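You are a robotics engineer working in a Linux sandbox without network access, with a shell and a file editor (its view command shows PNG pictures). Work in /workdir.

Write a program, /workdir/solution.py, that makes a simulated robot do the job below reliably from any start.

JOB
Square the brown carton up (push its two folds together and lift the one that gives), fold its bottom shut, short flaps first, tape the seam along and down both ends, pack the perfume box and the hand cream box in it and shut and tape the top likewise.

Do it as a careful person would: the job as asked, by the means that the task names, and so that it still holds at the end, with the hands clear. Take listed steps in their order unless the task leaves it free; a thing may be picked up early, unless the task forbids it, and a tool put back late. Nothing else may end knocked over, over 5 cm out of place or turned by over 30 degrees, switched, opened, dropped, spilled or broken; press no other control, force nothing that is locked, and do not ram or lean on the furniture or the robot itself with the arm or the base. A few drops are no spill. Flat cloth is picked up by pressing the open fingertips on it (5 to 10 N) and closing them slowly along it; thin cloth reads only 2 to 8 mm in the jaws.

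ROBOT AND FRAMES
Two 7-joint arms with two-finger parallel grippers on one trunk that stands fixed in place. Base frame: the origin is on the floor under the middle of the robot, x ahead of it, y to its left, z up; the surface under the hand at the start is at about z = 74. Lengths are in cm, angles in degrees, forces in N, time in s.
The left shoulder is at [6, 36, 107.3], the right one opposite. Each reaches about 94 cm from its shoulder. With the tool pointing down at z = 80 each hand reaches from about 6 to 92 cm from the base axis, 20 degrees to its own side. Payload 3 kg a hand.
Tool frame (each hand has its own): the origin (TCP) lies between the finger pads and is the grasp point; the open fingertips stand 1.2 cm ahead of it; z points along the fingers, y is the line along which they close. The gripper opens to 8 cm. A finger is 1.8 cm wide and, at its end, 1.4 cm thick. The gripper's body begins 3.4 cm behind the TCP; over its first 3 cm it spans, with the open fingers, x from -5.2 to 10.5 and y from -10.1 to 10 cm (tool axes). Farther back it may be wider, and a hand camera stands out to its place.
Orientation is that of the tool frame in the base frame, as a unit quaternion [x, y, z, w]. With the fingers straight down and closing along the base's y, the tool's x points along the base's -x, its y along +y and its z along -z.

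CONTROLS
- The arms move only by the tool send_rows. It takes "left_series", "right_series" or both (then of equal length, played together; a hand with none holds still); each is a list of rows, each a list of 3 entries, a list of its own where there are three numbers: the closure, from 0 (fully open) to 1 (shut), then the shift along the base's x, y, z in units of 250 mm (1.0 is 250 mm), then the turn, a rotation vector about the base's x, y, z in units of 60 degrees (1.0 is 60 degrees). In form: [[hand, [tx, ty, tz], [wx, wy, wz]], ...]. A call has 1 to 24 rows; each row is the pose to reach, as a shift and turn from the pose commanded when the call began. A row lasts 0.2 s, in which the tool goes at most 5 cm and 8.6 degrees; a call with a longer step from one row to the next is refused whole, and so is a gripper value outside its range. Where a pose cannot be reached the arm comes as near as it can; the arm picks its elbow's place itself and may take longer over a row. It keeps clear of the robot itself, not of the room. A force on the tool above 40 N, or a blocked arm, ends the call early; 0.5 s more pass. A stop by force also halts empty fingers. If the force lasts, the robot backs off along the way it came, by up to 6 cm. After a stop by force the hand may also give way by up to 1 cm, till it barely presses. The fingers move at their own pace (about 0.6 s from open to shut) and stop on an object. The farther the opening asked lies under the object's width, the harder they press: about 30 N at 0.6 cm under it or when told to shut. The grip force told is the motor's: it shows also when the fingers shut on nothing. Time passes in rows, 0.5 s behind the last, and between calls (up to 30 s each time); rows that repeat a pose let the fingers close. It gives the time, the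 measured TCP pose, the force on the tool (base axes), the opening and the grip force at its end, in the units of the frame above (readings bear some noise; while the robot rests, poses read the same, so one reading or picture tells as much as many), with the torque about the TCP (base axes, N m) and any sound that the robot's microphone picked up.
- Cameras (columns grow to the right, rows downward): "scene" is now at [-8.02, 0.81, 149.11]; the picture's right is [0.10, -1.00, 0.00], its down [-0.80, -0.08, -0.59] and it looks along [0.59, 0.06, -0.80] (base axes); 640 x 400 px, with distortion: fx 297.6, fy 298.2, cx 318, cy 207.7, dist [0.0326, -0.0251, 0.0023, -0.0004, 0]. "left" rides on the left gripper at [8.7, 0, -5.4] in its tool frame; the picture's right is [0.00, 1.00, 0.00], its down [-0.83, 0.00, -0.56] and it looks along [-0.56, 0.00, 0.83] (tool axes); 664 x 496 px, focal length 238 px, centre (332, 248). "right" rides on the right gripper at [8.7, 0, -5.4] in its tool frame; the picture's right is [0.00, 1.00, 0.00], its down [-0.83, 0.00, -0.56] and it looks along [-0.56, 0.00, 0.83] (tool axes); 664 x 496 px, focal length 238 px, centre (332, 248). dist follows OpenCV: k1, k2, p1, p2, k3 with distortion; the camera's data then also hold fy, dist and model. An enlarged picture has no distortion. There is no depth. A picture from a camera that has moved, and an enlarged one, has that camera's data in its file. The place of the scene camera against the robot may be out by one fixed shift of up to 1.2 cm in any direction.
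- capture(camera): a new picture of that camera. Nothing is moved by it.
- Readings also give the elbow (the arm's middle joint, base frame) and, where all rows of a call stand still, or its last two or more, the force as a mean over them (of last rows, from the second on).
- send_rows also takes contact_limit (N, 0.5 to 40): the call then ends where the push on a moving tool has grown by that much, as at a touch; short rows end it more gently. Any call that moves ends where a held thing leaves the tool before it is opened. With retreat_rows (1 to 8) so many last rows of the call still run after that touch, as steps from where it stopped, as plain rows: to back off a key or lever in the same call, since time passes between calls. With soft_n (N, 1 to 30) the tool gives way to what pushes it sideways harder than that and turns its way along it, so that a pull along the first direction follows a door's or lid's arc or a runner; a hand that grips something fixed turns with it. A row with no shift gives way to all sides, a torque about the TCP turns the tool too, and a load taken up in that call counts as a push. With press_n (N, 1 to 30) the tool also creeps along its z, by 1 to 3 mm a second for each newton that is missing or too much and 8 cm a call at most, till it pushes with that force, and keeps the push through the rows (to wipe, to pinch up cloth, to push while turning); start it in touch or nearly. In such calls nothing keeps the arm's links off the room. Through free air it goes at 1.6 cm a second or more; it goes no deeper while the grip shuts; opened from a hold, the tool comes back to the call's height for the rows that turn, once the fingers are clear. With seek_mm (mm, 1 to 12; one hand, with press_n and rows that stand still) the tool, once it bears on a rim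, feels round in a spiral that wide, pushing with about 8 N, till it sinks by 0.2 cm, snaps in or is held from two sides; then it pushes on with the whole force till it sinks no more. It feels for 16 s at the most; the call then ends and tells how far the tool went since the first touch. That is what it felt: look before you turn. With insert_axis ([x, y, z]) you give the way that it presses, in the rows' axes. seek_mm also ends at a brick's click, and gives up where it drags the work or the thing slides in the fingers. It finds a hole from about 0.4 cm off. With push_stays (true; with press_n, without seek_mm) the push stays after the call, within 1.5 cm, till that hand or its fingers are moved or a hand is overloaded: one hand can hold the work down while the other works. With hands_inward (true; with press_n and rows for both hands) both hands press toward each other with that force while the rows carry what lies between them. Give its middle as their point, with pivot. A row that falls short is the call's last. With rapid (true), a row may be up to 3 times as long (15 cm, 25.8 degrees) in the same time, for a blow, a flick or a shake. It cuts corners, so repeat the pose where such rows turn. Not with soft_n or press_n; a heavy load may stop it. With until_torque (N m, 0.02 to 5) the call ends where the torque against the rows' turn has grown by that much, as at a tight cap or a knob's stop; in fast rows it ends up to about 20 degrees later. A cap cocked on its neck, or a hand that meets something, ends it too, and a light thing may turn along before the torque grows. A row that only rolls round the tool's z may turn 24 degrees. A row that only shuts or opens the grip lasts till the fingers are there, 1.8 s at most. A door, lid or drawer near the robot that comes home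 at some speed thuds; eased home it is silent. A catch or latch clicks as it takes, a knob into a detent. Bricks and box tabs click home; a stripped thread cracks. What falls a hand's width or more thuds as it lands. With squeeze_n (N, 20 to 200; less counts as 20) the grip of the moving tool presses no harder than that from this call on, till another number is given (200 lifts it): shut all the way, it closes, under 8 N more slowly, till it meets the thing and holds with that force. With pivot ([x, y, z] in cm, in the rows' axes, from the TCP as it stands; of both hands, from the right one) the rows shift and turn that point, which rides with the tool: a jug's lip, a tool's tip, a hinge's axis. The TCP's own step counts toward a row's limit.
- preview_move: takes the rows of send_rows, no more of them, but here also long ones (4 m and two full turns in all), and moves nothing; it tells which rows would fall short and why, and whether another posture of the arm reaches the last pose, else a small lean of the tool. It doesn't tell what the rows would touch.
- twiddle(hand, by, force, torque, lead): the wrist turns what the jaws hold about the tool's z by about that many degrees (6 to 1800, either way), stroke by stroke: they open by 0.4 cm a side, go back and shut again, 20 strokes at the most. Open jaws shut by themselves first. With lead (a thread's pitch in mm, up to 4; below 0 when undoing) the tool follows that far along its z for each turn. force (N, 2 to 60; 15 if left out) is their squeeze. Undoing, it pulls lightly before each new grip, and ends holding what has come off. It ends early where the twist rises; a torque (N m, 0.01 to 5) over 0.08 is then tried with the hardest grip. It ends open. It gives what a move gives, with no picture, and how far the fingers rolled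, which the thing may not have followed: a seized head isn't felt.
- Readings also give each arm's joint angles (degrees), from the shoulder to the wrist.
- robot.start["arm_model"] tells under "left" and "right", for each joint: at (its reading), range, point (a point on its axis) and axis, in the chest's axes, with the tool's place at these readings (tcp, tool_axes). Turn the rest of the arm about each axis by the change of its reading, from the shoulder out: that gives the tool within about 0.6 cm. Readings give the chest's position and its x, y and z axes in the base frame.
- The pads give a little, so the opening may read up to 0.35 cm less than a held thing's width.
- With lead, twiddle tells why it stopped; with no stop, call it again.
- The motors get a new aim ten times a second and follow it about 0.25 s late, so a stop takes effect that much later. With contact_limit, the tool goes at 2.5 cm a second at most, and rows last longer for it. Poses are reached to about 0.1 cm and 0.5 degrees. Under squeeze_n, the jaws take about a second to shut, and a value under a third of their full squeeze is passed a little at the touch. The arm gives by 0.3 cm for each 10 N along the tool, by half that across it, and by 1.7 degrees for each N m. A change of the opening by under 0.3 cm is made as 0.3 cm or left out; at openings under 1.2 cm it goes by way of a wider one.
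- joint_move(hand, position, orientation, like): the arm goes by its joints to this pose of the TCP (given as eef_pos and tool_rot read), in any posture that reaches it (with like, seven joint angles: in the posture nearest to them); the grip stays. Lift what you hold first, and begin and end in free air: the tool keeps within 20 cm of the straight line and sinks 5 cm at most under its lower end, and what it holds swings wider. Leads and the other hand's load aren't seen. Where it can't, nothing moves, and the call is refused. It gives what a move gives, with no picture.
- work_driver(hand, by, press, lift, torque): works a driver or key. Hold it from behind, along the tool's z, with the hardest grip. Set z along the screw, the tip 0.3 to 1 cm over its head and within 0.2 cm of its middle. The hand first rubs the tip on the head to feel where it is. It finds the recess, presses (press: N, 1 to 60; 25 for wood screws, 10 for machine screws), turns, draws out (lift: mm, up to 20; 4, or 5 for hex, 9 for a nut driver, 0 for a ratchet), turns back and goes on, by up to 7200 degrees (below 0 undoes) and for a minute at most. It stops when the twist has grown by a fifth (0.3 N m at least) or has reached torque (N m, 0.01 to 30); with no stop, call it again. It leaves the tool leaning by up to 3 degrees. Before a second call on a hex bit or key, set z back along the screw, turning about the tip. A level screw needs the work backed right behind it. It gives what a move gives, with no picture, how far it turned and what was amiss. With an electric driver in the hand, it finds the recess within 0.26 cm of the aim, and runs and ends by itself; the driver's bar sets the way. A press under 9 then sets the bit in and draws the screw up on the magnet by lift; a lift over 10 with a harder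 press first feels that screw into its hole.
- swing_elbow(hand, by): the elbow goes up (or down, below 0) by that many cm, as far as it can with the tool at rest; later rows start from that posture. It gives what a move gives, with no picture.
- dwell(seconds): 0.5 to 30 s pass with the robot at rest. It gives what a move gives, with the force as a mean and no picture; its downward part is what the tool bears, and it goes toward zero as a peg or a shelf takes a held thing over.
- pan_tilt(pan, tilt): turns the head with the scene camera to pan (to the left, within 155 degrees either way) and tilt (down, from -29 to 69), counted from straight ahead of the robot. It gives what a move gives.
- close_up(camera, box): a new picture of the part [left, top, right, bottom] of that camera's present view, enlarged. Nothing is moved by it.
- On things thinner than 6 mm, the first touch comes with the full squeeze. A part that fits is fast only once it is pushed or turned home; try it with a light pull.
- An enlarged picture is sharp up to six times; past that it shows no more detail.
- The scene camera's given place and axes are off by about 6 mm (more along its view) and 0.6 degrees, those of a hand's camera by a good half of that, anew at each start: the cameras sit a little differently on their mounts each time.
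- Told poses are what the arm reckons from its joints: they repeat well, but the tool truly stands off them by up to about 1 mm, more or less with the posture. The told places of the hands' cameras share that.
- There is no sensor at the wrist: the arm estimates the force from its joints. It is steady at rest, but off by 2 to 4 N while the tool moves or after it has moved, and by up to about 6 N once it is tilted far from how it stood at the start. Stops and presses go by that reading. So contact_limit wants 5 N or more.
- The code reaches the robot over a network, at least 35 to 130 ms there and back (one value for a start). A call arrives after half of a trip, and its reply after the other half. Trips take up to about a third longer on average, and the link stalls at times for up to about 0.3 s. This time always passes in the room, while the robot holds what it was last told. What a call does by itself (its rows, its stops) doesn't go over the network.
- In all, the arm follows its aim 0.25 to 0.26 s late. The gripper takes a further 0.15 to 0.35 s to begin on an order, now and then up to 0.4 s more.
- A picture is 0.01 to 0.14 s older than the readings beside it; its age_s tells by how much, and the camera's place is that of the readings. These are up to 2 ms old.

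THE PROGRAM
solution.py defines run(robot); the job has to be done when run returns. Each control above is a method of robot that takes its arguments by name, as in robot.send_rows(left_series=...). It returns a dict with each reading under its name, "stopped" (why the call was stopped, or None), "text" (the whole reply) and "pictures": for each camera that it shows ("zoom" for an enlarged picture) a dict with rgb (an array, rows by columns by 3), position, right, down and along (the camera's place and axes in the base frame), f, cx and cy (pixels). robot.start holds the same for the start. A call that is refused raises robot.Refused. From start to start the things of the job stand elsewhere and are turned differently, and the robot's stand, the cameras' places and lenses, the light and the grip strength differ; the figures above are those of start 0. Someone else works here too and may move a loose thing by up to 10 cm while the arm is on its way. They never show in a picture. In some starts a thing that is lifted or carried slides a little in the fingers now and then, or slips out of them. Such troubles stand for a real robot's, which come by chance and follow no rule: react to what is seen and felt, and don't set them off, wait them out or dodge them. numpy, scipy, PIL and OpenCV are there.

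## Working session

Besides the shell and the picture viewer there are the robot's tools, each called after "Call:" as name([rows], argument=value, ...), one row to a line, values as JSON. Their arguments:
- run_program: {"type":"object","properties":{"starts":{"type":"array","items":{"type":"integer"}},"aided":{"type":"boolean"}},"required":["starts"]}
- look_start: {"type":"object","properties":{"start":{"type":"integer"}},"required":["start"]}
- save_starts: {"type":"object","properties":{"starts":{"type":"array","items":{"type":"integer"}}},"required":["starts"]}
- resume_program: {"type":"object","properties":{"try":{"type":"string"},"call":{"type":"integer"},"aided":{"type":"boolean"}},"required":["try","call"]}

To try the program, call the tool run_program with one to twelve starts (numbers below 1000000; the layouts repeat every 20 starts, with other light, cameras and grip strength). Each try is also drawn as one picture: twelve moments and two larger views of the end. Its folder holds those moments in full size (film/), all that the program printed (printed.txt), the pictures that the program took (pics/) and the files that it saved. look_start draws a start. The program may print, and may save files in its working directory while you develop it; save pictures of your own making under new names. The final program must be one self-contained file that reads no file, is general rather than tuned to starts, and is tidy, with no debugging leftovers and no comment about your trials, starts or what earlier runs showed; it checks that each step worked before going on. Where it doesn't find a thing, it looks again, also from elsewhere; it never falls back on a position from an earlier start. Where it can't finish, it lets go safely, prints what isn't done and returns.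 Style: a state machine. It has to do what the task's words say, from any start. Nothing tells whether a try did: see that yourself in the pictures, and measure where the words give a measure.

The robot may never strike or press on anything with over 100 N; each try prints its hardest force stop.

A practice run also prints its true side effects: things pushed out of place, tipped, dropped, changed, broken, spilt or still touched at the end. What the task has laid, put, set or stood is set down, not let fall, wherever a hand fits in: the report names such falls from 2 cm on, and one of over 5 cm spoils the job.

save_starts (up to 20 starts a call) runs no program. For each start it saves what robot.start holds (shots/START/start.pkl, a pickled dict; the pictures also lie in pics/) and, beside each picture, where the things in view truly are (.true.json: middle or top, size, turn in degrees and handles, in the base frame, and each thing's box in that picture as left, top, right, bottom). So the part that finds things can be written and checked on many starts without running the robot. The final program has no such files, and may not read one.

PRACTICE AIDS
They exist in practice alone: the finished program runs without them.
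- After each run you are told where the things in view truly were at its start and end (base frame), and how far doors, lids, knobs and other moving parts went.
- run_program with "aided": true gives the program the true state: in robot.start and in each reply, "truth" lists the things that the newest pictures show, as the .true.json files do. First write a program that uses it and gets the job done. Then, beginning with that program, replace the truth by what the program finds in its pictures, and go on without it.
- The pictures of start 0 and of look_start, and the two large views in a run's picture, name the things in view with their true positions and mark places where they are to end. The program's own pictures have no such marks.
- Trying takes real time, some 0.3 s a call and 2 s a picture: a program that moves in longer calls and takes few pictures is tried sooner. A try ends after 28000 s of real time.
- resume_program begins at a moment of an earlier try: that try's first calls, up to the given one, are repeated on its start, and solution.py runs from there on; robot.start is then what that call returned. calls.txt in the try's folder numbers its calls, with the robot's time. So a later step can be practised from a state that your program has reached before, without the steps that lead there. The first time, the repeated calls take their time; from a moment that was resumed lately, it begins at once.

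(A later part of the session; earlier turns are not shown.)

```bash
cd /workdir && cat dev/src/30_poses.py
```

```text
# ---------------------------------------------------------------- where the hands go

FOLD_YAW = 245.0        # the carton's direction while its short flaps are folded and while it is packed
FOLD_GAP = 1.3          # how far outside the flat carton's folds the fingers come down


def drag_pose(hand, middle, line_yaw, height):
    """Shut fingers on the flat carton, on either side of a middle point, cameras outward."""
    outward = line_yaw + (180 if hand == 'left' else 0)
    p = middle + heading(outward) * 10
    to_shoulder = np.append(SHOULDER[hand][:2] - p[:2], 0)
    R = tool(outward, yaw_of(to_shoulder), float(np.clip(3 * (np.linalg.norm(to_shoulder) - 75), 10, 20)))
    return Pose(np.array([p[0], p[1], TABLE + height]) - R[:, 2] * TIP, R)


def fold_pose(hand, flat, place, lean):
    """The inner edge of the shut fingertips at a place in one of the flat carton's folds."""
    R = tool(flat.yaw - 180, flat.yaw + (180 if hand == 'left' else 0), lean)
    return Pose(place - R @ [PAD * SIDE[hand], 0, TIP], R)


def fold_slide(angle):
    """How far the carton is slid to the right as it opens, so that the hands stay apart."""
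    return np.interp(angle, [40, 42, 46, 72], [0, 0.3, 1, 11])


def fold_place(flat, angle):
    """Where the right fold is when the short walls stand at this angle."""
    arc = heading(angle) * WIDTH
    return flat.at(LENGTH - FLAT_HALF + arc[0] + fold_slide(angle), 0, TABLE + CARD + arc[1])


def opening_pose(hand, flat, angle, bite):
    """A hand on its fold of the opening carton, pushed in by bite."""
    if hand == 'right':
        return fold_pose(hand, flat, fold_place(flat, angle) - bite * flat.along, 6)
    place = flat.at(fold_slide(angle) + bite - FLAT_HALF, 0, TABLE + np.interp(angle, [40, 44], [0.35, 1.1]))
    return fold_pose(hand, flat, place, np.interp(angle, [50, 62, 84], [6, 12, 28]))


class Tumble(namedtuple('Tumble', 'half near far half_height side height roll dip')):
    """A quarter turn of the carton, pinched between both hands; its near face goes up.

    half: half the distance between the pinched walls. near, far, half_height: the carton's outline
    round its middle, seen along the pinch. side, height: where the fingers touch, toward the robot
    and up from the middle. roll, dip: how the hands are turned at first and how far they point down.
    """
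    CLOSURE = 0.625

    def pose(self, hand, start, end, share, gap, lift):
        """start and end are spots whose yaw points from the left hand to the right one."""
        spot = start.toward(end, share)
        axis, near = spot.along, -spot.across
        tip = turn(axis, -90 * share)
        foot = min((tip @ (near * a + Z * b))[2] for a in (self.near, -self.far)
                   for b in (-self.half_height[0], self.half_height[1]))
        outward = spot.yaw + (180 if hand == 'left' else 0)
        R = turn(axis, self.roll) @ tool(outward + 180, outward, 90 - self.dip)
        p = heading(outward) * (self.half + gap) + near * self.side + Z * self.height - R @ [PAD, 0, TIP]
        return Pose(spot.at(z=TABLE - foot + lift) + tip @ p, tip @ R)


STAND_UP = Tumble(HALF_LENGTH + 0.05, OPEN_END, OPEN_END, (HALF_WIDTH, HALF_WIDTH), 1.2, 3.4, 30, 7)
ONTO_END = Tumble(HALF_WIDTH, HALF_LENGTH, HALF_LENGTH, (OPEN_END, SHUT_END), 4.5, 1.5, 30, 10)
ONTO_BOTTOM = Tumble(HALF_WIDTH, OPEN_END, SHUT_END, (HALF_LENGTH, HALF_LENGTH), 4.2, 5.0, 90, 15)


def flap_pose(hinge, outward, angle, radius, gap, R, edges, face=1):
    """Fingertip edges against a flap that leans inward by angle: on its outer face (1) or inner (-1)."""
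    c, s = math.cos(math.radians(angle)), math.sin(math.radians(angle))
    along, normal = Z * c - heading(outward) * s, face * (heading(outward) * c + Z * s)
    edges = np.array(edges) @ R.T
    return Pose(hinge + along * (radius - edges.mean(0) @ along)
                + normal * (CARD / 2 + gap - (edges @ normal).min()), R)


def short_flap_pose(hand, spot, middle, angle, gap=0.0, radius=None):
    """The inner finger of an open hand on a short flap; middle is the height of the walls' middle."""
    outward = spot.yaw + (180 if hand == 'left' else 0)
    hinge = spot.at(SIDE[hand] * (LENGTH + CARD) / 2, 0, middle + SHORT_WALL / 2)
    radius = radius or np.interp(angle, [0, 70, 135], [5.5, 4.5, 3.6])
    edges = [[0, SIDE[hand] * y, TIP] for y in (4.0, 5.4)]
    return flap_pose(hinge, outward, angle, radius, gap, tool(spot.yaw - 90, outward, 15), edges)


def long_flap_pose(hand, spot, middle, angle, gap=0.0, radius=None, face=1):
    """Both fingers of an open hand on a long flap."""
    outward = spot.yaw + 90 * SIDE[hand]
    hinge = spot.at(0, SIDE[hand] * (WIDTH + CARD) / 2, middle + LONG_WALL / 2)
    radius = radius or np.interp(angle, [0, 90], [5.5, 4.4])
    for lean in range(25 if face > 0 else 15, -1, -1):
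        pose = flap_pose(hinge, outward, angle, radius, gap, tool(outward, outward, lean),
                         [[-PAD, 0, TIP], [PAD, 0, TIP]], face)
        if in_reach(hand, pose):
            break
    return pose


def holding_pose(spot, along, z, lean):
    """The open left hand with a finger on each long flap, its lowest edge at z."""
    R = tool(spot.yaw - 25, spot.yaw - 25, lean)
    p = spot.at(along) - R[:, 2] * TIP
    return Pose(np.array([p[0], p[1], z - (R @ [PAD, 0, TIP])[2]]), R)


def sliding_pose(spot, point, camera, lean):
    """Fingertips on a point of a thing; the point and the camera's yaw are given in the thing's frame."""
    R = tool(spot.yaw + camera, spot.yaw + camera, lean)
    return Pose(spot.at(*point[:2], TABLE + point[2] + PAD * abs(R[2, 0])) - R[:, 2] * TIP, R)


def gun_grip_pose(gun):
    return Pose(gun.at(*GUN_GRIP[:2], TABLE + GUN_HEIGHT / 2), tool(gun.yaw + 180))


def tipped_gun_pose(place, yaw, pitch):
    return Pose(place, turn(Z, yaw) @ turn(Y, pitch) @ tool(180))


def gun_raising(gun):
    """Poses that tip the gun up over its nose, so that the grip never bears it level, and turn the hand about."""
    poses = []
    for share in np.linspace(0, 1, 21):
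        rise, run, _ = heading(90 - 80 * share)
        height = (GUN_NOSE - GUN_GRIP[0]) * rise + GUN_HEIGHT / 2 * run + 0.3 + 3 * share ** 3
        yaw = np.interp(share, [0, 0.7], [wrap(gun.yaw), -90])
        poses.append(tipped_gun_pose(gun.at(*GUN_GRIP[:2], TABLE + height), yaw, 80 * share))
    return poses


def gun_lowering(gun, slide):
    """Poses that stand a gun which has slid in the fingers on its nose, and lower it round that."""
    length, poses = GUN_NOSE - GUN_GRIP[0] + slide, []
    for angle in np.linspace(82, 0, 21):
        run, rise, _ = heading(angle)
        place = gun.at(GUN_NOSE - length * run, GUN_GRIP[1], TABLE + length * rise + GUN_HEIGHT / 2 * run)
        poses.append(tipped_gun_pose(place, gun.yaw, 0.7 * angle))
    return poses


def gun_flipping(gun):
    """Poses that hang a face-down gun from its handle's end, swing it past the vertical and lay it down face up."""
    end = GUN_HANDLE_X[0] + 1.7
    length = GUN_NOSE - end

    def pose(along, height, lean):
        return Pose(gun.at(end + along, -GUN_GRIP[1], TABLE + height), tool(gun.yaw, gun.yaw, lean))
    sinking = [pose((length + 2) * run, length * rise + 3.2 * run, 45 * rise ** 2)
               for run, rise, _ in map(heading, np.linspace(72, 0, 13))]
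    return [pose(0, 2.7, 0), pose(9, length + 2.5, -15), pose(9, length + 2.5, 45)] + sinking


def gun_axes(spot, angle):
    """The gun's axes over the seam; angle is that of its nose below the way along the seam."""
    c, s = math.cos(math.radians(angle)), math.sin(math.radians(angle))
    return np.column_stack([c * spot.along - s * Z, -s * spot.along - c * Z, spot.across])


def roller_pose(spot, along, z, angle):
    """The right hand's pose that puts the gun's roller at this place over the seam."""
    axes = gun_axes(spot, angle)
    return Pose(spot.at(along, 0, z) + axes @ (GUN_GRIP - GUN_ROLLER), axes @ tool(180))


def roller_place(pose):
    return pose.p + pose.R @ tool(180).T @ (GUN_ROLLER - GUN_GRIP)


def box_pose(name, box, floor=TRAY_FLOOR - TABLE):
    """The left hand on a box's sides, camera toward the box's yaw and tilted up to clear the carton's rim."""
    return Pose(box.at(0.6, 0, TABLE + floor + GOODS[name][2] - 0.8), tool(box.yaw, box.yaw + 180, 18))


# ---------------------------------------------------------------- room on the table

def hand_points():
    fingers = [[x, y, z] for x in (-0.9, 0.9) for y in (-1.6, 0, 1.6) for z in (TIP, -1.5)]
    body = [[x, y, z] for x in (-1.9, 1.9) for y in np.linspace(-10.1, 10.1, 7) for z in (-3.4, -7, -11)]
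    blocks = [[x, y, z] for x in (-5.3, 7.3, 10.8) for y in (-2, 2) for z in (-4.8, -8.5)]
    wrist = [heading(a) * r + Z * z for a in range(0, 360, 45) for r, z in ((4.4, -11), (4.6, -16), (5.6, -21))]
    return np.array(fingers + body + blocks + wrist, float)


HAND_POINTS = hand_points()
Obstacle = namedtuple('Obstacle', 'spot half radius height')


def points_of(poses):
    return np.vstack([HAND_POINTS @ R.T + p for p, R in poses])


def gripping_points(name, box):
    """What the open hand takes up round a box."""
    pose = box_pose(name, box)
    return np.vstack([points_of([pose]), block((-PAD, PAD), (-5.2, 5.2), [TIP]) @ pose.R.T + pose.p])


def forearm_points(hand, pose):
    """The underside of the forearm, which runs level from the wrist when the arm is stretched."""
    wrist = pose.p - WRIST * pose.R[:, 2]
    forearm = Spot(*wrist[:2], yaw_of(SHOULDER[hand] - wrist))
    return np.array([forearm.at(along, across, wrist[2] - depth)
                     for along, depth in ((9, 7), (16, 6), (24, 4)) for across in (-5, 0, 5)])


def outline(spot, half_along, half_across):
    steps = np.linspace(-1, 1, 13)
    rim = [(a, b) for a in steps for b in (-1, 1)] + [(a, b) for a in (-1, 1) for b in steps]
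    return np.array([spot.at(a * half_along, b * half_across) for a, b in rim])


def furnish(leaflet, goods, gun):
    """The obstacles on the table, by name. The tray lies under the middle of the goods."""
    first, second = goods.values()
    tray = Spot((first.x + second.x) / 2, (first.y + second.y) / 2, yaw_of(first.at() - second.at()))
    things = {name: [Obstacle(goods[name], np.array(size[:2]) / 2, 0, TRAY_FLOOR - TABLE + size[2])]
              for name, size in GOODS.items()}
    things['tray'] = [Obstacle(tray, np.array(TRAY_SIZE[:2]) / 2, 0, TRAY_SIZE[2] + 1.5)]
    things['leaflet'] = [Obstacle(leaflet.moved(8), (8, 21), 0, 26)] if leaflet else []
    things['gun'] = [Obstacle(gun.moved(*GUN_ROLL[:2]), (0, 0), GUN_ROLL_RADIUS, GUN_HEIGHT),
                     Obstacle(gun.moved(10.5, -3, -29), (4, 0), 2.2, GUN_HEIGHT),
                     Obstacle(gun.moved(-8.9, GUN_GRIP[1]), (6.4, 0), 1.2, 4.2)]
    return things


class Room(namedtuple('Room', 'edge things')):
    """The table's near edge and what stands on it; tells where there is room to work."""

    def round_carton(self, carton, stage, *without):
        """The room with the carton standing in it, and without the named things."""
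        bounds = [(solid.min(0), solid.max(0)) for solid in carton_model(*stage)]
        parts = [Obstacle(carton.moved(*(low + high)[:2] / 2), (high - low)[:2] / 2, 0, high[2]) for low, high in bounds]
        return Room(self.edge, {**self.things, **dict.fromkeys(without, []), 'carton': parts})

    def clearance(self, points):
        """The least distance of these points (..., n, 3) from anything on the table."""
        least = np.inf
        for spot, half, radius, height in itertools.chain(*self.things.values()):
            local = (points - spot.at()) @ np.column_stack([spot.along, spot.across])
            beside = np.linalg.norm(np.maximum(np.abs(local) - half, 0), axis=-1) - radius
            above = points[..., 2] - TABLE - height
            distance = np.where(np.maximum(beside, above) < 0, np.maximum(beside, above),
                                np.hypot(np.maximum(beside, 0), np.maximum(above, 0)))
            least = np.minimum(least, distance.min(-1))
        return least

    def roomiest(self, points, wish, xs, ys, enough=2.5, pull=0.05):
        """The place for points (given round the origin) that has room and lies near the wished one."""
        grid = np.array([[x, y, 0] for x in xs for y in ys], float)
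        room = np.minimum(self.clearance(grid[:, None] + points), enough)
        return grid[np.argmax(room - pull * np.linalg.norm(grid[:, :2] - wish[:2], axis=1)), :2]

    def station(self):
        """Where the carton stands while it is closed, turned over and packed."""
        x = max(55.5, self.edge + 11)
        line = Spot(0, 0, FOLD_YAW)
        poses = [STAND_UP.pose(hand, line, line, 1, gap, 0) for hand in HANDS for gap in (0, 2.5)]
        poses += [short_flap_pose(hand, line, TABLE + SHUT_END, 160) for hand in HANDS]
        poses += [ONTO_BOTTOM.pose(hand, Spot(0, 0, 273), Spot(0, 0, 285), share, gap, 0)
                  for hand in HANDS for share in (0, 1) for gap in (0, 2.5)]
        points = np.vstack([points_of(poses)] + [outline(Spot(0, 0, yaw), HALF_LENGTH + 1, HALF_WIDTH + 1)
                                                 for yaw in (195, 220, 245)])
        return Spot(*self.roomiest(points, (x, -13), [x], np.arange(-15, -8.9)), FOLD_YAW)

    def squaring_points(self, flat):
        tube = flat.moved(fold_slide(90) + 1 - WIDTH / 2)
        poses = [opening_pose(hand, flat, *way) for hand in HANDS for way in ((2, -FOLD_GAP), (84, 0))]
        poses += [STAND_UP.pose(hand, tube, tube, 0, gap, 0) for hand in HANDS for gap in (0, 3)]
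        return np.vstack([points_of(poses), outline(flat, FLAT_HALF, OPEN_END)])

    def squaring_spot(self, station):
        """Where the flat carton should lie so that the hands can open it and pick it up."""
        xs, ys = np.arange(max(self.edge + 9, 43), max(self.edge + 14, 65)), np.arange(-25, -3.9)
        spots = [Spot(*self.roomiest(self.squaring_points(Spot(0, 0, yaw)), station, xs, ys), yaw)
                 for yaw in (250, 260, 270, 280)]
        return max(spots, key=lambda spot: min(self.clearance(self.squaring_points(spot)), 2.5)
                   - 0.05 * spot.distance(station) - 0.02 * abs(spot.yaw - 268))

    def drag_path(self, start, goal):
        """Spots through which the flat carton can be slid and turned to its goal."""
        count = max(2, math.ceil(abs(goal.yaw - start.yaw) / 10))
        path = [start]
        for share in np.arange(count) / count:
            wish = start.toward(goal, share)
            if share == 0 and abs(goal.yaw - start.yaw) < 15:
                continue
            xs = [x for x in np.arange(-8, 8.1) + path[-1].x if self.edge + 9 < x] or [self.edge + 10]
            points = outline(Spot(0, 0, wish.yaw), FLAT_HALF, OPEN_END)
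            path.append(Spot(*self.roomiest(points, wish, xs, np.arange(-8, 8.1) + path[-1].y, 2.0), wish.yaw))
        return path + [goal]

    def route(self, model, start, goal):
        """Spots through which a thing can be slid round the others, found by a wave that spreads from the goal."""
        points, steps = np.vstack([solid[::5] for solid in model]), np.array([3, 3, 15])
        cells = np.stack(np.meshgrid(*(np.arange(-n, n + 1) for n in (15, 21, 16)), indexing='ij'), -1)
        goal = goal.facing(start.yaw, 360)
        spots = cells * steps + goal
        turned = np.array([points @ turn(Z, yaw).T for yaw in spots[0, 0, :, 2]])
        room = self.clearance(turned + (spots * [1, 1, 0] + Z * TABLE)[..., None, :])
        room = np.minimum(room, spots[..., 0] - self.edge - 8)
        toll = 1 + 0.1 * np.linalg.norm(cells, axis=-1) + 3 * np.maximum(3 - room, 0) ** 2
        cost = np.where(cells.any(-1), np.inf, 0)
        for _ in range(50):
            cost = np.minimum(cost, toll + minimum_filter(cost, 3))
        route, cell = [start], np.rint((np.array(start) - goal) / steps)
        while cell.any():
            around = np.abs(cells - cell).max(-1) <= 1
            if not np.isfinite(cost[around]).any():
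                raise Trouble('there is no way back across the table')
            cell = cells[around][cost[around].argmin()]
            route.append(Spot(*(cell * steps + goal)))
        return route if len(route) > 1 else [start, goal]

    def stroke(self, route, point):
        """The hand that can follow a point of a thing farthest along its route, and its poses.

        Where the point is out of reach, the fingers press a little before or behind it.
        """
        def follow(hand, swivel, lean, nearer):
            poses, gaps, camera = [], [], Leg.MIDDLE_YAW[hand] + swivel - route[0].yaw
            for spot in route:
                pose = sliding_pose(spot, point - heading(-route[0].yaw) * nearer, camera, lean)
                gap = self.clearance(np.vstack([points_of([pose]), forearm_points(hand, pose)]))
                if (abs(swivel + spot.yaw - route[0].yaw) > 120 or not in_reach(hand, pose)
                        or pose.p[1] * SIDE[hand] > 14 or gap < 0.5):
                    break
                poses.append(pose)
                gaps.append(min(gap, 3))
            strain = abs(lean) / 15 + abs(swivel) / 300 + 2 * abs(nearer)
            return len(poses) + (np.mean(gaps or 0) - strain) / 5, hand, poses
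        ways = itertools.product(HANDS, range(-120, 121, 15), (0, 12, -12, 20, -20, 28, -28), (0, 2.2, -2.2))
        _, hand, poses = max((follow(*way) for way in ways), key=lambda stroke: stroke[0])
        if len(poses) < 2:
            raise Trouble('neither hand has room there')
        return hand, poses
```

```bash
cd /workdir && cat dev/src/35_eyes.py dev/src/38_roller.py
```

```text
# ---------------------------------------------------------------- looking

Sight = namedtuple('Sight', 'kind spot views')


class Eyes:
    """Takes the pictures and finds the things in them."""

    def __init__(self, robot):
        self.robot = robot
        self.head = robot.start['head pan, tilt']
        self.tints, self.shift = {}, np.zeros(3)
        self.overview, self.top = None, True

    def take(self, camera, points=None):
        """A new view; that of the scene camera is enlarged round the points, if any are given."""
        if camera in HANDS:
            view = View(self.robot.capture(camera=camera)['pictures'][camera])
        else:
            box = SCENE_BOX
            if points is not None:
                pixels = self.overview.pixels(points)[0]
                box = np.r_[np.clip(pixels.min(0) - 40, 0, box[2:] - 80), np.clip(pixels.max(0) + 40, 80, box[2:])]
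            picture = self.robot.close_up(camera=camera, box=[int(v) for v in box])['pictures']['zoom']
            view = View(picture, shift=self.shift)
        if camera not in self.tints:
            self.tints[camera] = commonest_tint(view)
        view.tint = self.tints[camera]
        return view

    def lookouts(self, carton):
        """Views of the whole table: from all cameras together, from each alone, and with the head turned."""
        table = PLAN[cv2.erode(self.top.astype(np.uint8), np.ones((7, 19))) > 0][::7]
        views = [self.take(camera).only_on(table, carton) for camera in ('scene',) + HANDS]
        yield views
        yield from ([view] for view in views)
        pan, tilt = self.head
        for aside in (-30, 30):
            self.robot.pan_tilt(pan=pan + aside, tilt=tilt)
            view = self.take('scene').only_on(table, carton)
            self.robot.pan_tilt(pan=pan, tilt=tilt)
            yield [view]

    def survey(self):
        """The table's near edge and the spots of the leaflet, the goods, the gun and the flat carton."""
        self.tints, self.shift = {}, np.zeros(3)
        self.overview, views = self.take('scene'), [self.take(hand) for hand in HANDS]
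        edge, self.top = table_top(self.overview)
        leaflet = leaflet_foot(self.overview, self.top, edge)
        things = {name: (self.box(name), box_model(name)) for name in GOODS}
        things.update(gun=(self.gun().spot, gun_model()), carton=(self.flat(), flat_model()))
        closer = {name: self.near(views, name, model, spot) for name, (spot, model) in things.items()}
        self.calibrate(closer['carton'], things['carton'][0], 3.5)
        spots = {name: closer[name] or Spot(*(spot.at() + self.shift)[:2], spot.yaw) for name, (spot, _) in things.items()}
        gun, flat = spots.pop('gun'), spots.pop('carton')
        return edge + self.shift[0], leaflet, spots, gun, flat

    def best(self, views, colour, models, guesses, slack=1.0):
        """Which of the models matches best, and where; None if none does."""
        match = Match(views, colour)
        spots = {kind: match.fit(model, guesses[kind]) for kind, model in models.items() if guesses[kind]}
        solids = {kind: placed(models[kind], spot) for kind, spot in spots.items() if self.on_table(spot)}
        kind = max(solids, key=lambda kind: match.merit(solids[kind]), default=None)
        return Sight(kind, spots[kind], views) if solids and match.accepts(solids[kind], slack) else None

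    def on_table(self, spot):
        return np.any(self.top & (np.linalg.norm(PLAN - spot.at(), axis=-1) < 1))

    def search(self, name, colour, models, yaws, carton=()):
        """Find a thing anywhere on the table, in any of its models and near any of the yaws."""
        def guesses(views, model):
            """One of the model's two main parts may be all that shows as a patch."""
            height = np.vstack(model)[:, 2].mean()
            middles = [PLAN[patch].mean(0) for view in views for patch in patches(view, colour, height, self.top)]
            return [Spot(*middle[:2], yaw).moved(*-part.mean(0)[:2])
                    for middle in middles for yaw in yaws for part in model[:2]]
        for views in self.lookouts(carton):
            sight = self.best(views, colour, models, {kind: guesses(views, model) for kind, model in models.items()})
            if sight:
                return sight
        raise Trouble('the %s is nowhere to be seen' % name)

    def near(self, views, colour, model, guess):
        """Where a thing is that was last known at the guess; None if it isn't thereabouts."""
        sight = self.best(views, colour, {0: model}, {0: [guess]}, slack=1.7)
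        return sight and sight.spot

    def flat(self):
        """Find the flat carton; its spot points from the short wall on top toward the long one."""
        rough = self.search('carton', 'card', {0: flat_model()}, range(0, 180, 30)).spot
        view = self.take('scene', outline(rough, FLAT_HALF, OPEN_END))
        spot = self.near([view], 'card', flat_model(), rough) or rough
        return max(spot, spot.moved(yaw=180), key=lambda spot: slot_contrast(view, spot))

    def from_hands(self, hands, name, model, guess):
        """Where the hands' cameras see a thing that should be at the guess."""
        spot = self.near([self.take(hand) for hand in hands], name, model, guess)
        if not (spot and spot.near(guess, 6, 25)):
            raise Trouble('the %s is not where it should be' % name)
        return spot

    def calibrate(self, true, seen, doubt):
        """Correct the scene camera's place by a thing whose true place is known, unless they differ too much."""
        if true and seen and true.near(seen, doubt, 6):
            self.shift = self.shift + true.at() - seen.at()

    def gun(self, carton=()):
        """How far the tape gun is rolled over, and its spot."""
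        models = {roll: gun_model(roll) for roll in range(-135, 181, 45)}
        return self.search('tape gun', 'gun', models, range(0, 360, 15), carton)

    def box(self, name, carton=()):
        rough = self.search(name, name, {0: box_model(name)}, range(0, 180, 45), carton).spot
        return self.near([self.take('scene', outline(rough, 1, 1))], name, box_model(name), rough) or rough

    def carton(self, expected):
        """Which of the expected stages the carton is in, and where; each is given with its likely spot."""
        models = {stage: carton_model(*stage) for stage in expected}
        points = np.vstack([np.vstack(placed(models[stage], spot)) for stage, spot in expected.items()])
        views = [self.take('scene', points)] + [self.take(hand) for hand in HANDS]
        guesses = {stage: [spot.moved(yaw=yaw) for yaw in (0, -30, 30)] for stage, spot in expected.items()}
        yaws = [spot.yaw + yaw for spot in expected.values() for yaw in (0, -45, 45)]
        return self.best(views, 'carton', models, guesses) or self.search('carton', 'carton', models, yaws)


def gun_slide(view, pose):
    """How far the held gun may have slid; from about 2 cm on, the end of its handle shows to the hand's camera."""
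    length = GUN_GRIP[0] - GUN_HANDLE_X[0]
    points = block(np.arange(0, length, 0.25), np.arange(-3, 3.1, 0.5), [0.6])
    labels = cv2.connectedComponents(view.mask('handle').astype(np.uint8))[1]
    labels = np.nan_to_num(view.sample(labels, points @ pose.R.T + pose.p)).astype(int)
    between_jaws = labels[(points[:, 0] < 2) & (np.abs(points[:, 1]) < 1)]
    handle = 1 + np.bincount(between_jaws, minlength=2)[1:].argmax()
    return length - points[labels == handle, 0].max(initial=0)


def wall_angle(views, tube):
    """The angle at which the lying carton's short walls stand, and its spot.

    The table shows through the open ends, which makes the outline match 2 degrees too low.
    """
    match = Match(views, 'carton')

    def merit(values):
        return match.merit(placed(tube_model(values[3]), Spot(*values[:3])))
    *spot, angle = max((climb(merit, [*tube, angle], (1, 1, 3, 6), 5) for angle in (15, 50, 90)), key=merit)
    return angle + 2, Spot(*spot)


def short_flap_angles(view, spot, middle):
    """Where the lit side edges of the folded short flaps stand out against the far wall's inside."""
    angles, found = np.arange(40, 115, 2), []
    for outward in (0, 180):
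        def contrast(angle):
            side = (WIDTH / 2 - 0.3) * (1 if outward == 0 else -1)
            edge = placed([flap_points(outward, angle, np.linspace(3, 7, 12), [side], middle)], spot)[0]
            return np.nanmean(view.sample(view.light, edge - 0.5 * spot.across) - view.sample(view.light, edge + 0.5 * Z))
        contrasts = np.nan_to_num([contrast(angle) for angle in angles])
        found.append(angles[contrasts >= contrasts.max() - 0.2 * abs(contrasts.max())].mean())
    return found


def tape_points(spot, top):
    """Points that the tape must cover: on the seam, the near wall and the far wall."""
    sides = (-0.5, 0, 0.5)
    seam = [spot.at(along, across, top) for along in np.linspace(-10, 10, 21) for across in sides]
    near, far = ([spot.at(end * HALF_LENGTH, across, top - depth) for depth in np.linspace(1.3, 5.3, 11)
                  for across in sides] for end in (1, -1))
    return np.array(seam), np.array(near), np.array(far)


# ---------------------------------------------------------------- taping

class Roller:
    """Leads the gun's roller round the carton.

    A way is (along the seam from its middle, height over the top, angle of the gun's nose).
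    On the walls a hard push levers the jaws apart, so they act as a spring: there the roller
    is sent ever deeper into the wall to keep its push up.
    """

    NEAR = HALF_LENGTH + GUN_ROLLER_RADIUS
    FAR = -NEAR
    TOP = GUN_ROLLER_RADIUS

    def __init__(self, arms, carton, top):
        self.arms, self.carton, self.top = arms, carton, top
        self.slide = 0.0        # how much farther the gun stands out of the hand than planned
        self.wall = self.NEAR   # where the near wall is felt

    def pose(self, along, height, angle):
        pose = roller_pose(self.carton, along, self.top + height, angle)
        return pose.by(self.slide * pose.R[:, 0])

    def roll(self, *ways, step=0.5):
        self.arms.move('right', [self.pose(*way) for way in ways], step=step, hold=2)

    def lag(self):
        """How far the roller is held back from its aim, along the seam."""
        return (roller_place(self.arms.pose('right')) - roller_place(self.arms.aim['right'])) @ self.carton.along

    def go_behind(self):
        """Carry the gun round the carton's far corner and behind its far wall, well over the table."""
        def beside(along, across):
            return self.pose(self.FAR - along, TABLE + 11 - self.top, 100).by(across * self.carton.across)
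        self.arms.move('right', [beside(-1.5, 15), beside(0, 12.5), beside(1.6, 10.5), beside(2.2, 0)])

    def feel(self, level, reach, step):
        """Lower the roller toward a level face. If it stops, that tells how far the gun has slid in the fingers."""
        met = self.arms.touch('right', -Z, reach, step)
        if met:
            self.slide = roller_place(self.arms.pose('right'))[2] - level - GUN_ROLLER_RADIUS
        return met

    def check_grip(self):
        """Held as planned, the roller gets to just over the table without meeting it."""
        self.roll((self.FAR - 1.3, TABLE + 11 - self.top, 90))
        if self.feel(TABLE, 9.4, 0.2) and self.slide > 1:
            raise Trouble('the tape gun has slid in the fingers')

    def climb_far_wall(self):
        """The gun stays upright here: leaning in, its frame would meet the top edge before the roller met the wall."""
        far = self.FAR
        self.roll((far - 1, -8.1, 90))
        free = self.lag()
        self.roll((far + 0.6, -8.1, 86), (far + 1.6, -8.1, 86))
        if free - self.lag() < 0.2:
            raise Trouble('the roller did not meet the far wall')
        self.roll((far + 3.5, -1.8, 86), step=0.4)
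        self.roll((far + 2.2, -0.5, 90), (far + 1.3, 1.0, 94), (far + 1.0, 2.8, 98), (far + 3.2, 2.8, 98))

    def start_seam(self):
        if not self.feel(self.top, 2.7, 0.08):
            raise Trouble('the roller did not meet the seam')
        self.roll((self.FAR + 3.2, self.TOP - 0.12, 98), (-5, self.TOP - 0.12, 98))
        if self.lag() < -0.6:
            raise Trouble('the roller is caught on the seam')

    def finish_seam(self):
        self.roll((0, self.TOP - 0.17, 108), (5, self.TOP - 0.25, 120), (9, self.TOP - 0.3, 130), step=1)

    def descend_near_wall(self):
        near, top = self.NEAR, self.TOP
        self.roll((near - 1.6, top - 0.3, 140), (near - 0.8, top - 0.25, 145), (near + 0.6, top - 0.5, 150),
                  (near + 1.5, -0.5, 155), (near + 1.5, -1.7, 158))
        free, opening = self.lag(), self.arms.opening('right')
        for self.wall in np.arange(near + 0.5, near - 2, -0.25):
            self.roll((self.wall, -1.7, 158), step=0.25)
            if self.lag() - free > 0.24 or self.arms.opening('right') - opening > 0.06:
                return self.roll((self.wall - 0.35, -5.5, 158), step=0.4)
        raise Trouble('the roller did not meet the near wall')

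    def cut(self):
        """Tilt the gun until its blade meets the wall and the tape snaps."""
        self.arms.heard('snap')
        tilts = ((146, 0.7), (139, 0.85), (134, 0.9), (130, 0.9), (126, 0.9), (122, 0.8), (135, 1.7), (128, 1.8))
        for angle, deeper in tilts:
            self.roll((self.wall - deeper, -5.5, angle))
            if self.arms.heard('snap'):
                break
        else:
            print('the cut was not heard')
        self.roll((self.NEAR + 2.5, -5.5, 125), step=1)

    def go_aside(self):
        pose = self.pose(self.NEAR + 2.5, -5.5, 125).by(12 * self.carton.across)
        self.arms.move('right', [pose, pose.by(4 * (self.carton.across - self.carton.along))])

    def withdraw(self):
        """Bring the gun out to the carton's right side from wherever its work was broken off."""
        pose, carton = self.arms.aim['right'], self.carton
        along, across, height = (roller_place(pose) - carton.at(z=self.top)) @ turn(Z, carton.yaw)
        if across < 12:
            free = pose.by(2 * carton.along + 1.5 * Z) if along > 9 else pose.up(max(0, 6.5 + self.slide - height))
            aside = free.by(max(0, -6 - along) * carton.along + (15 - across) * carton.across)
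            self.arms.move('right', [free, aside], step=1.5)
```

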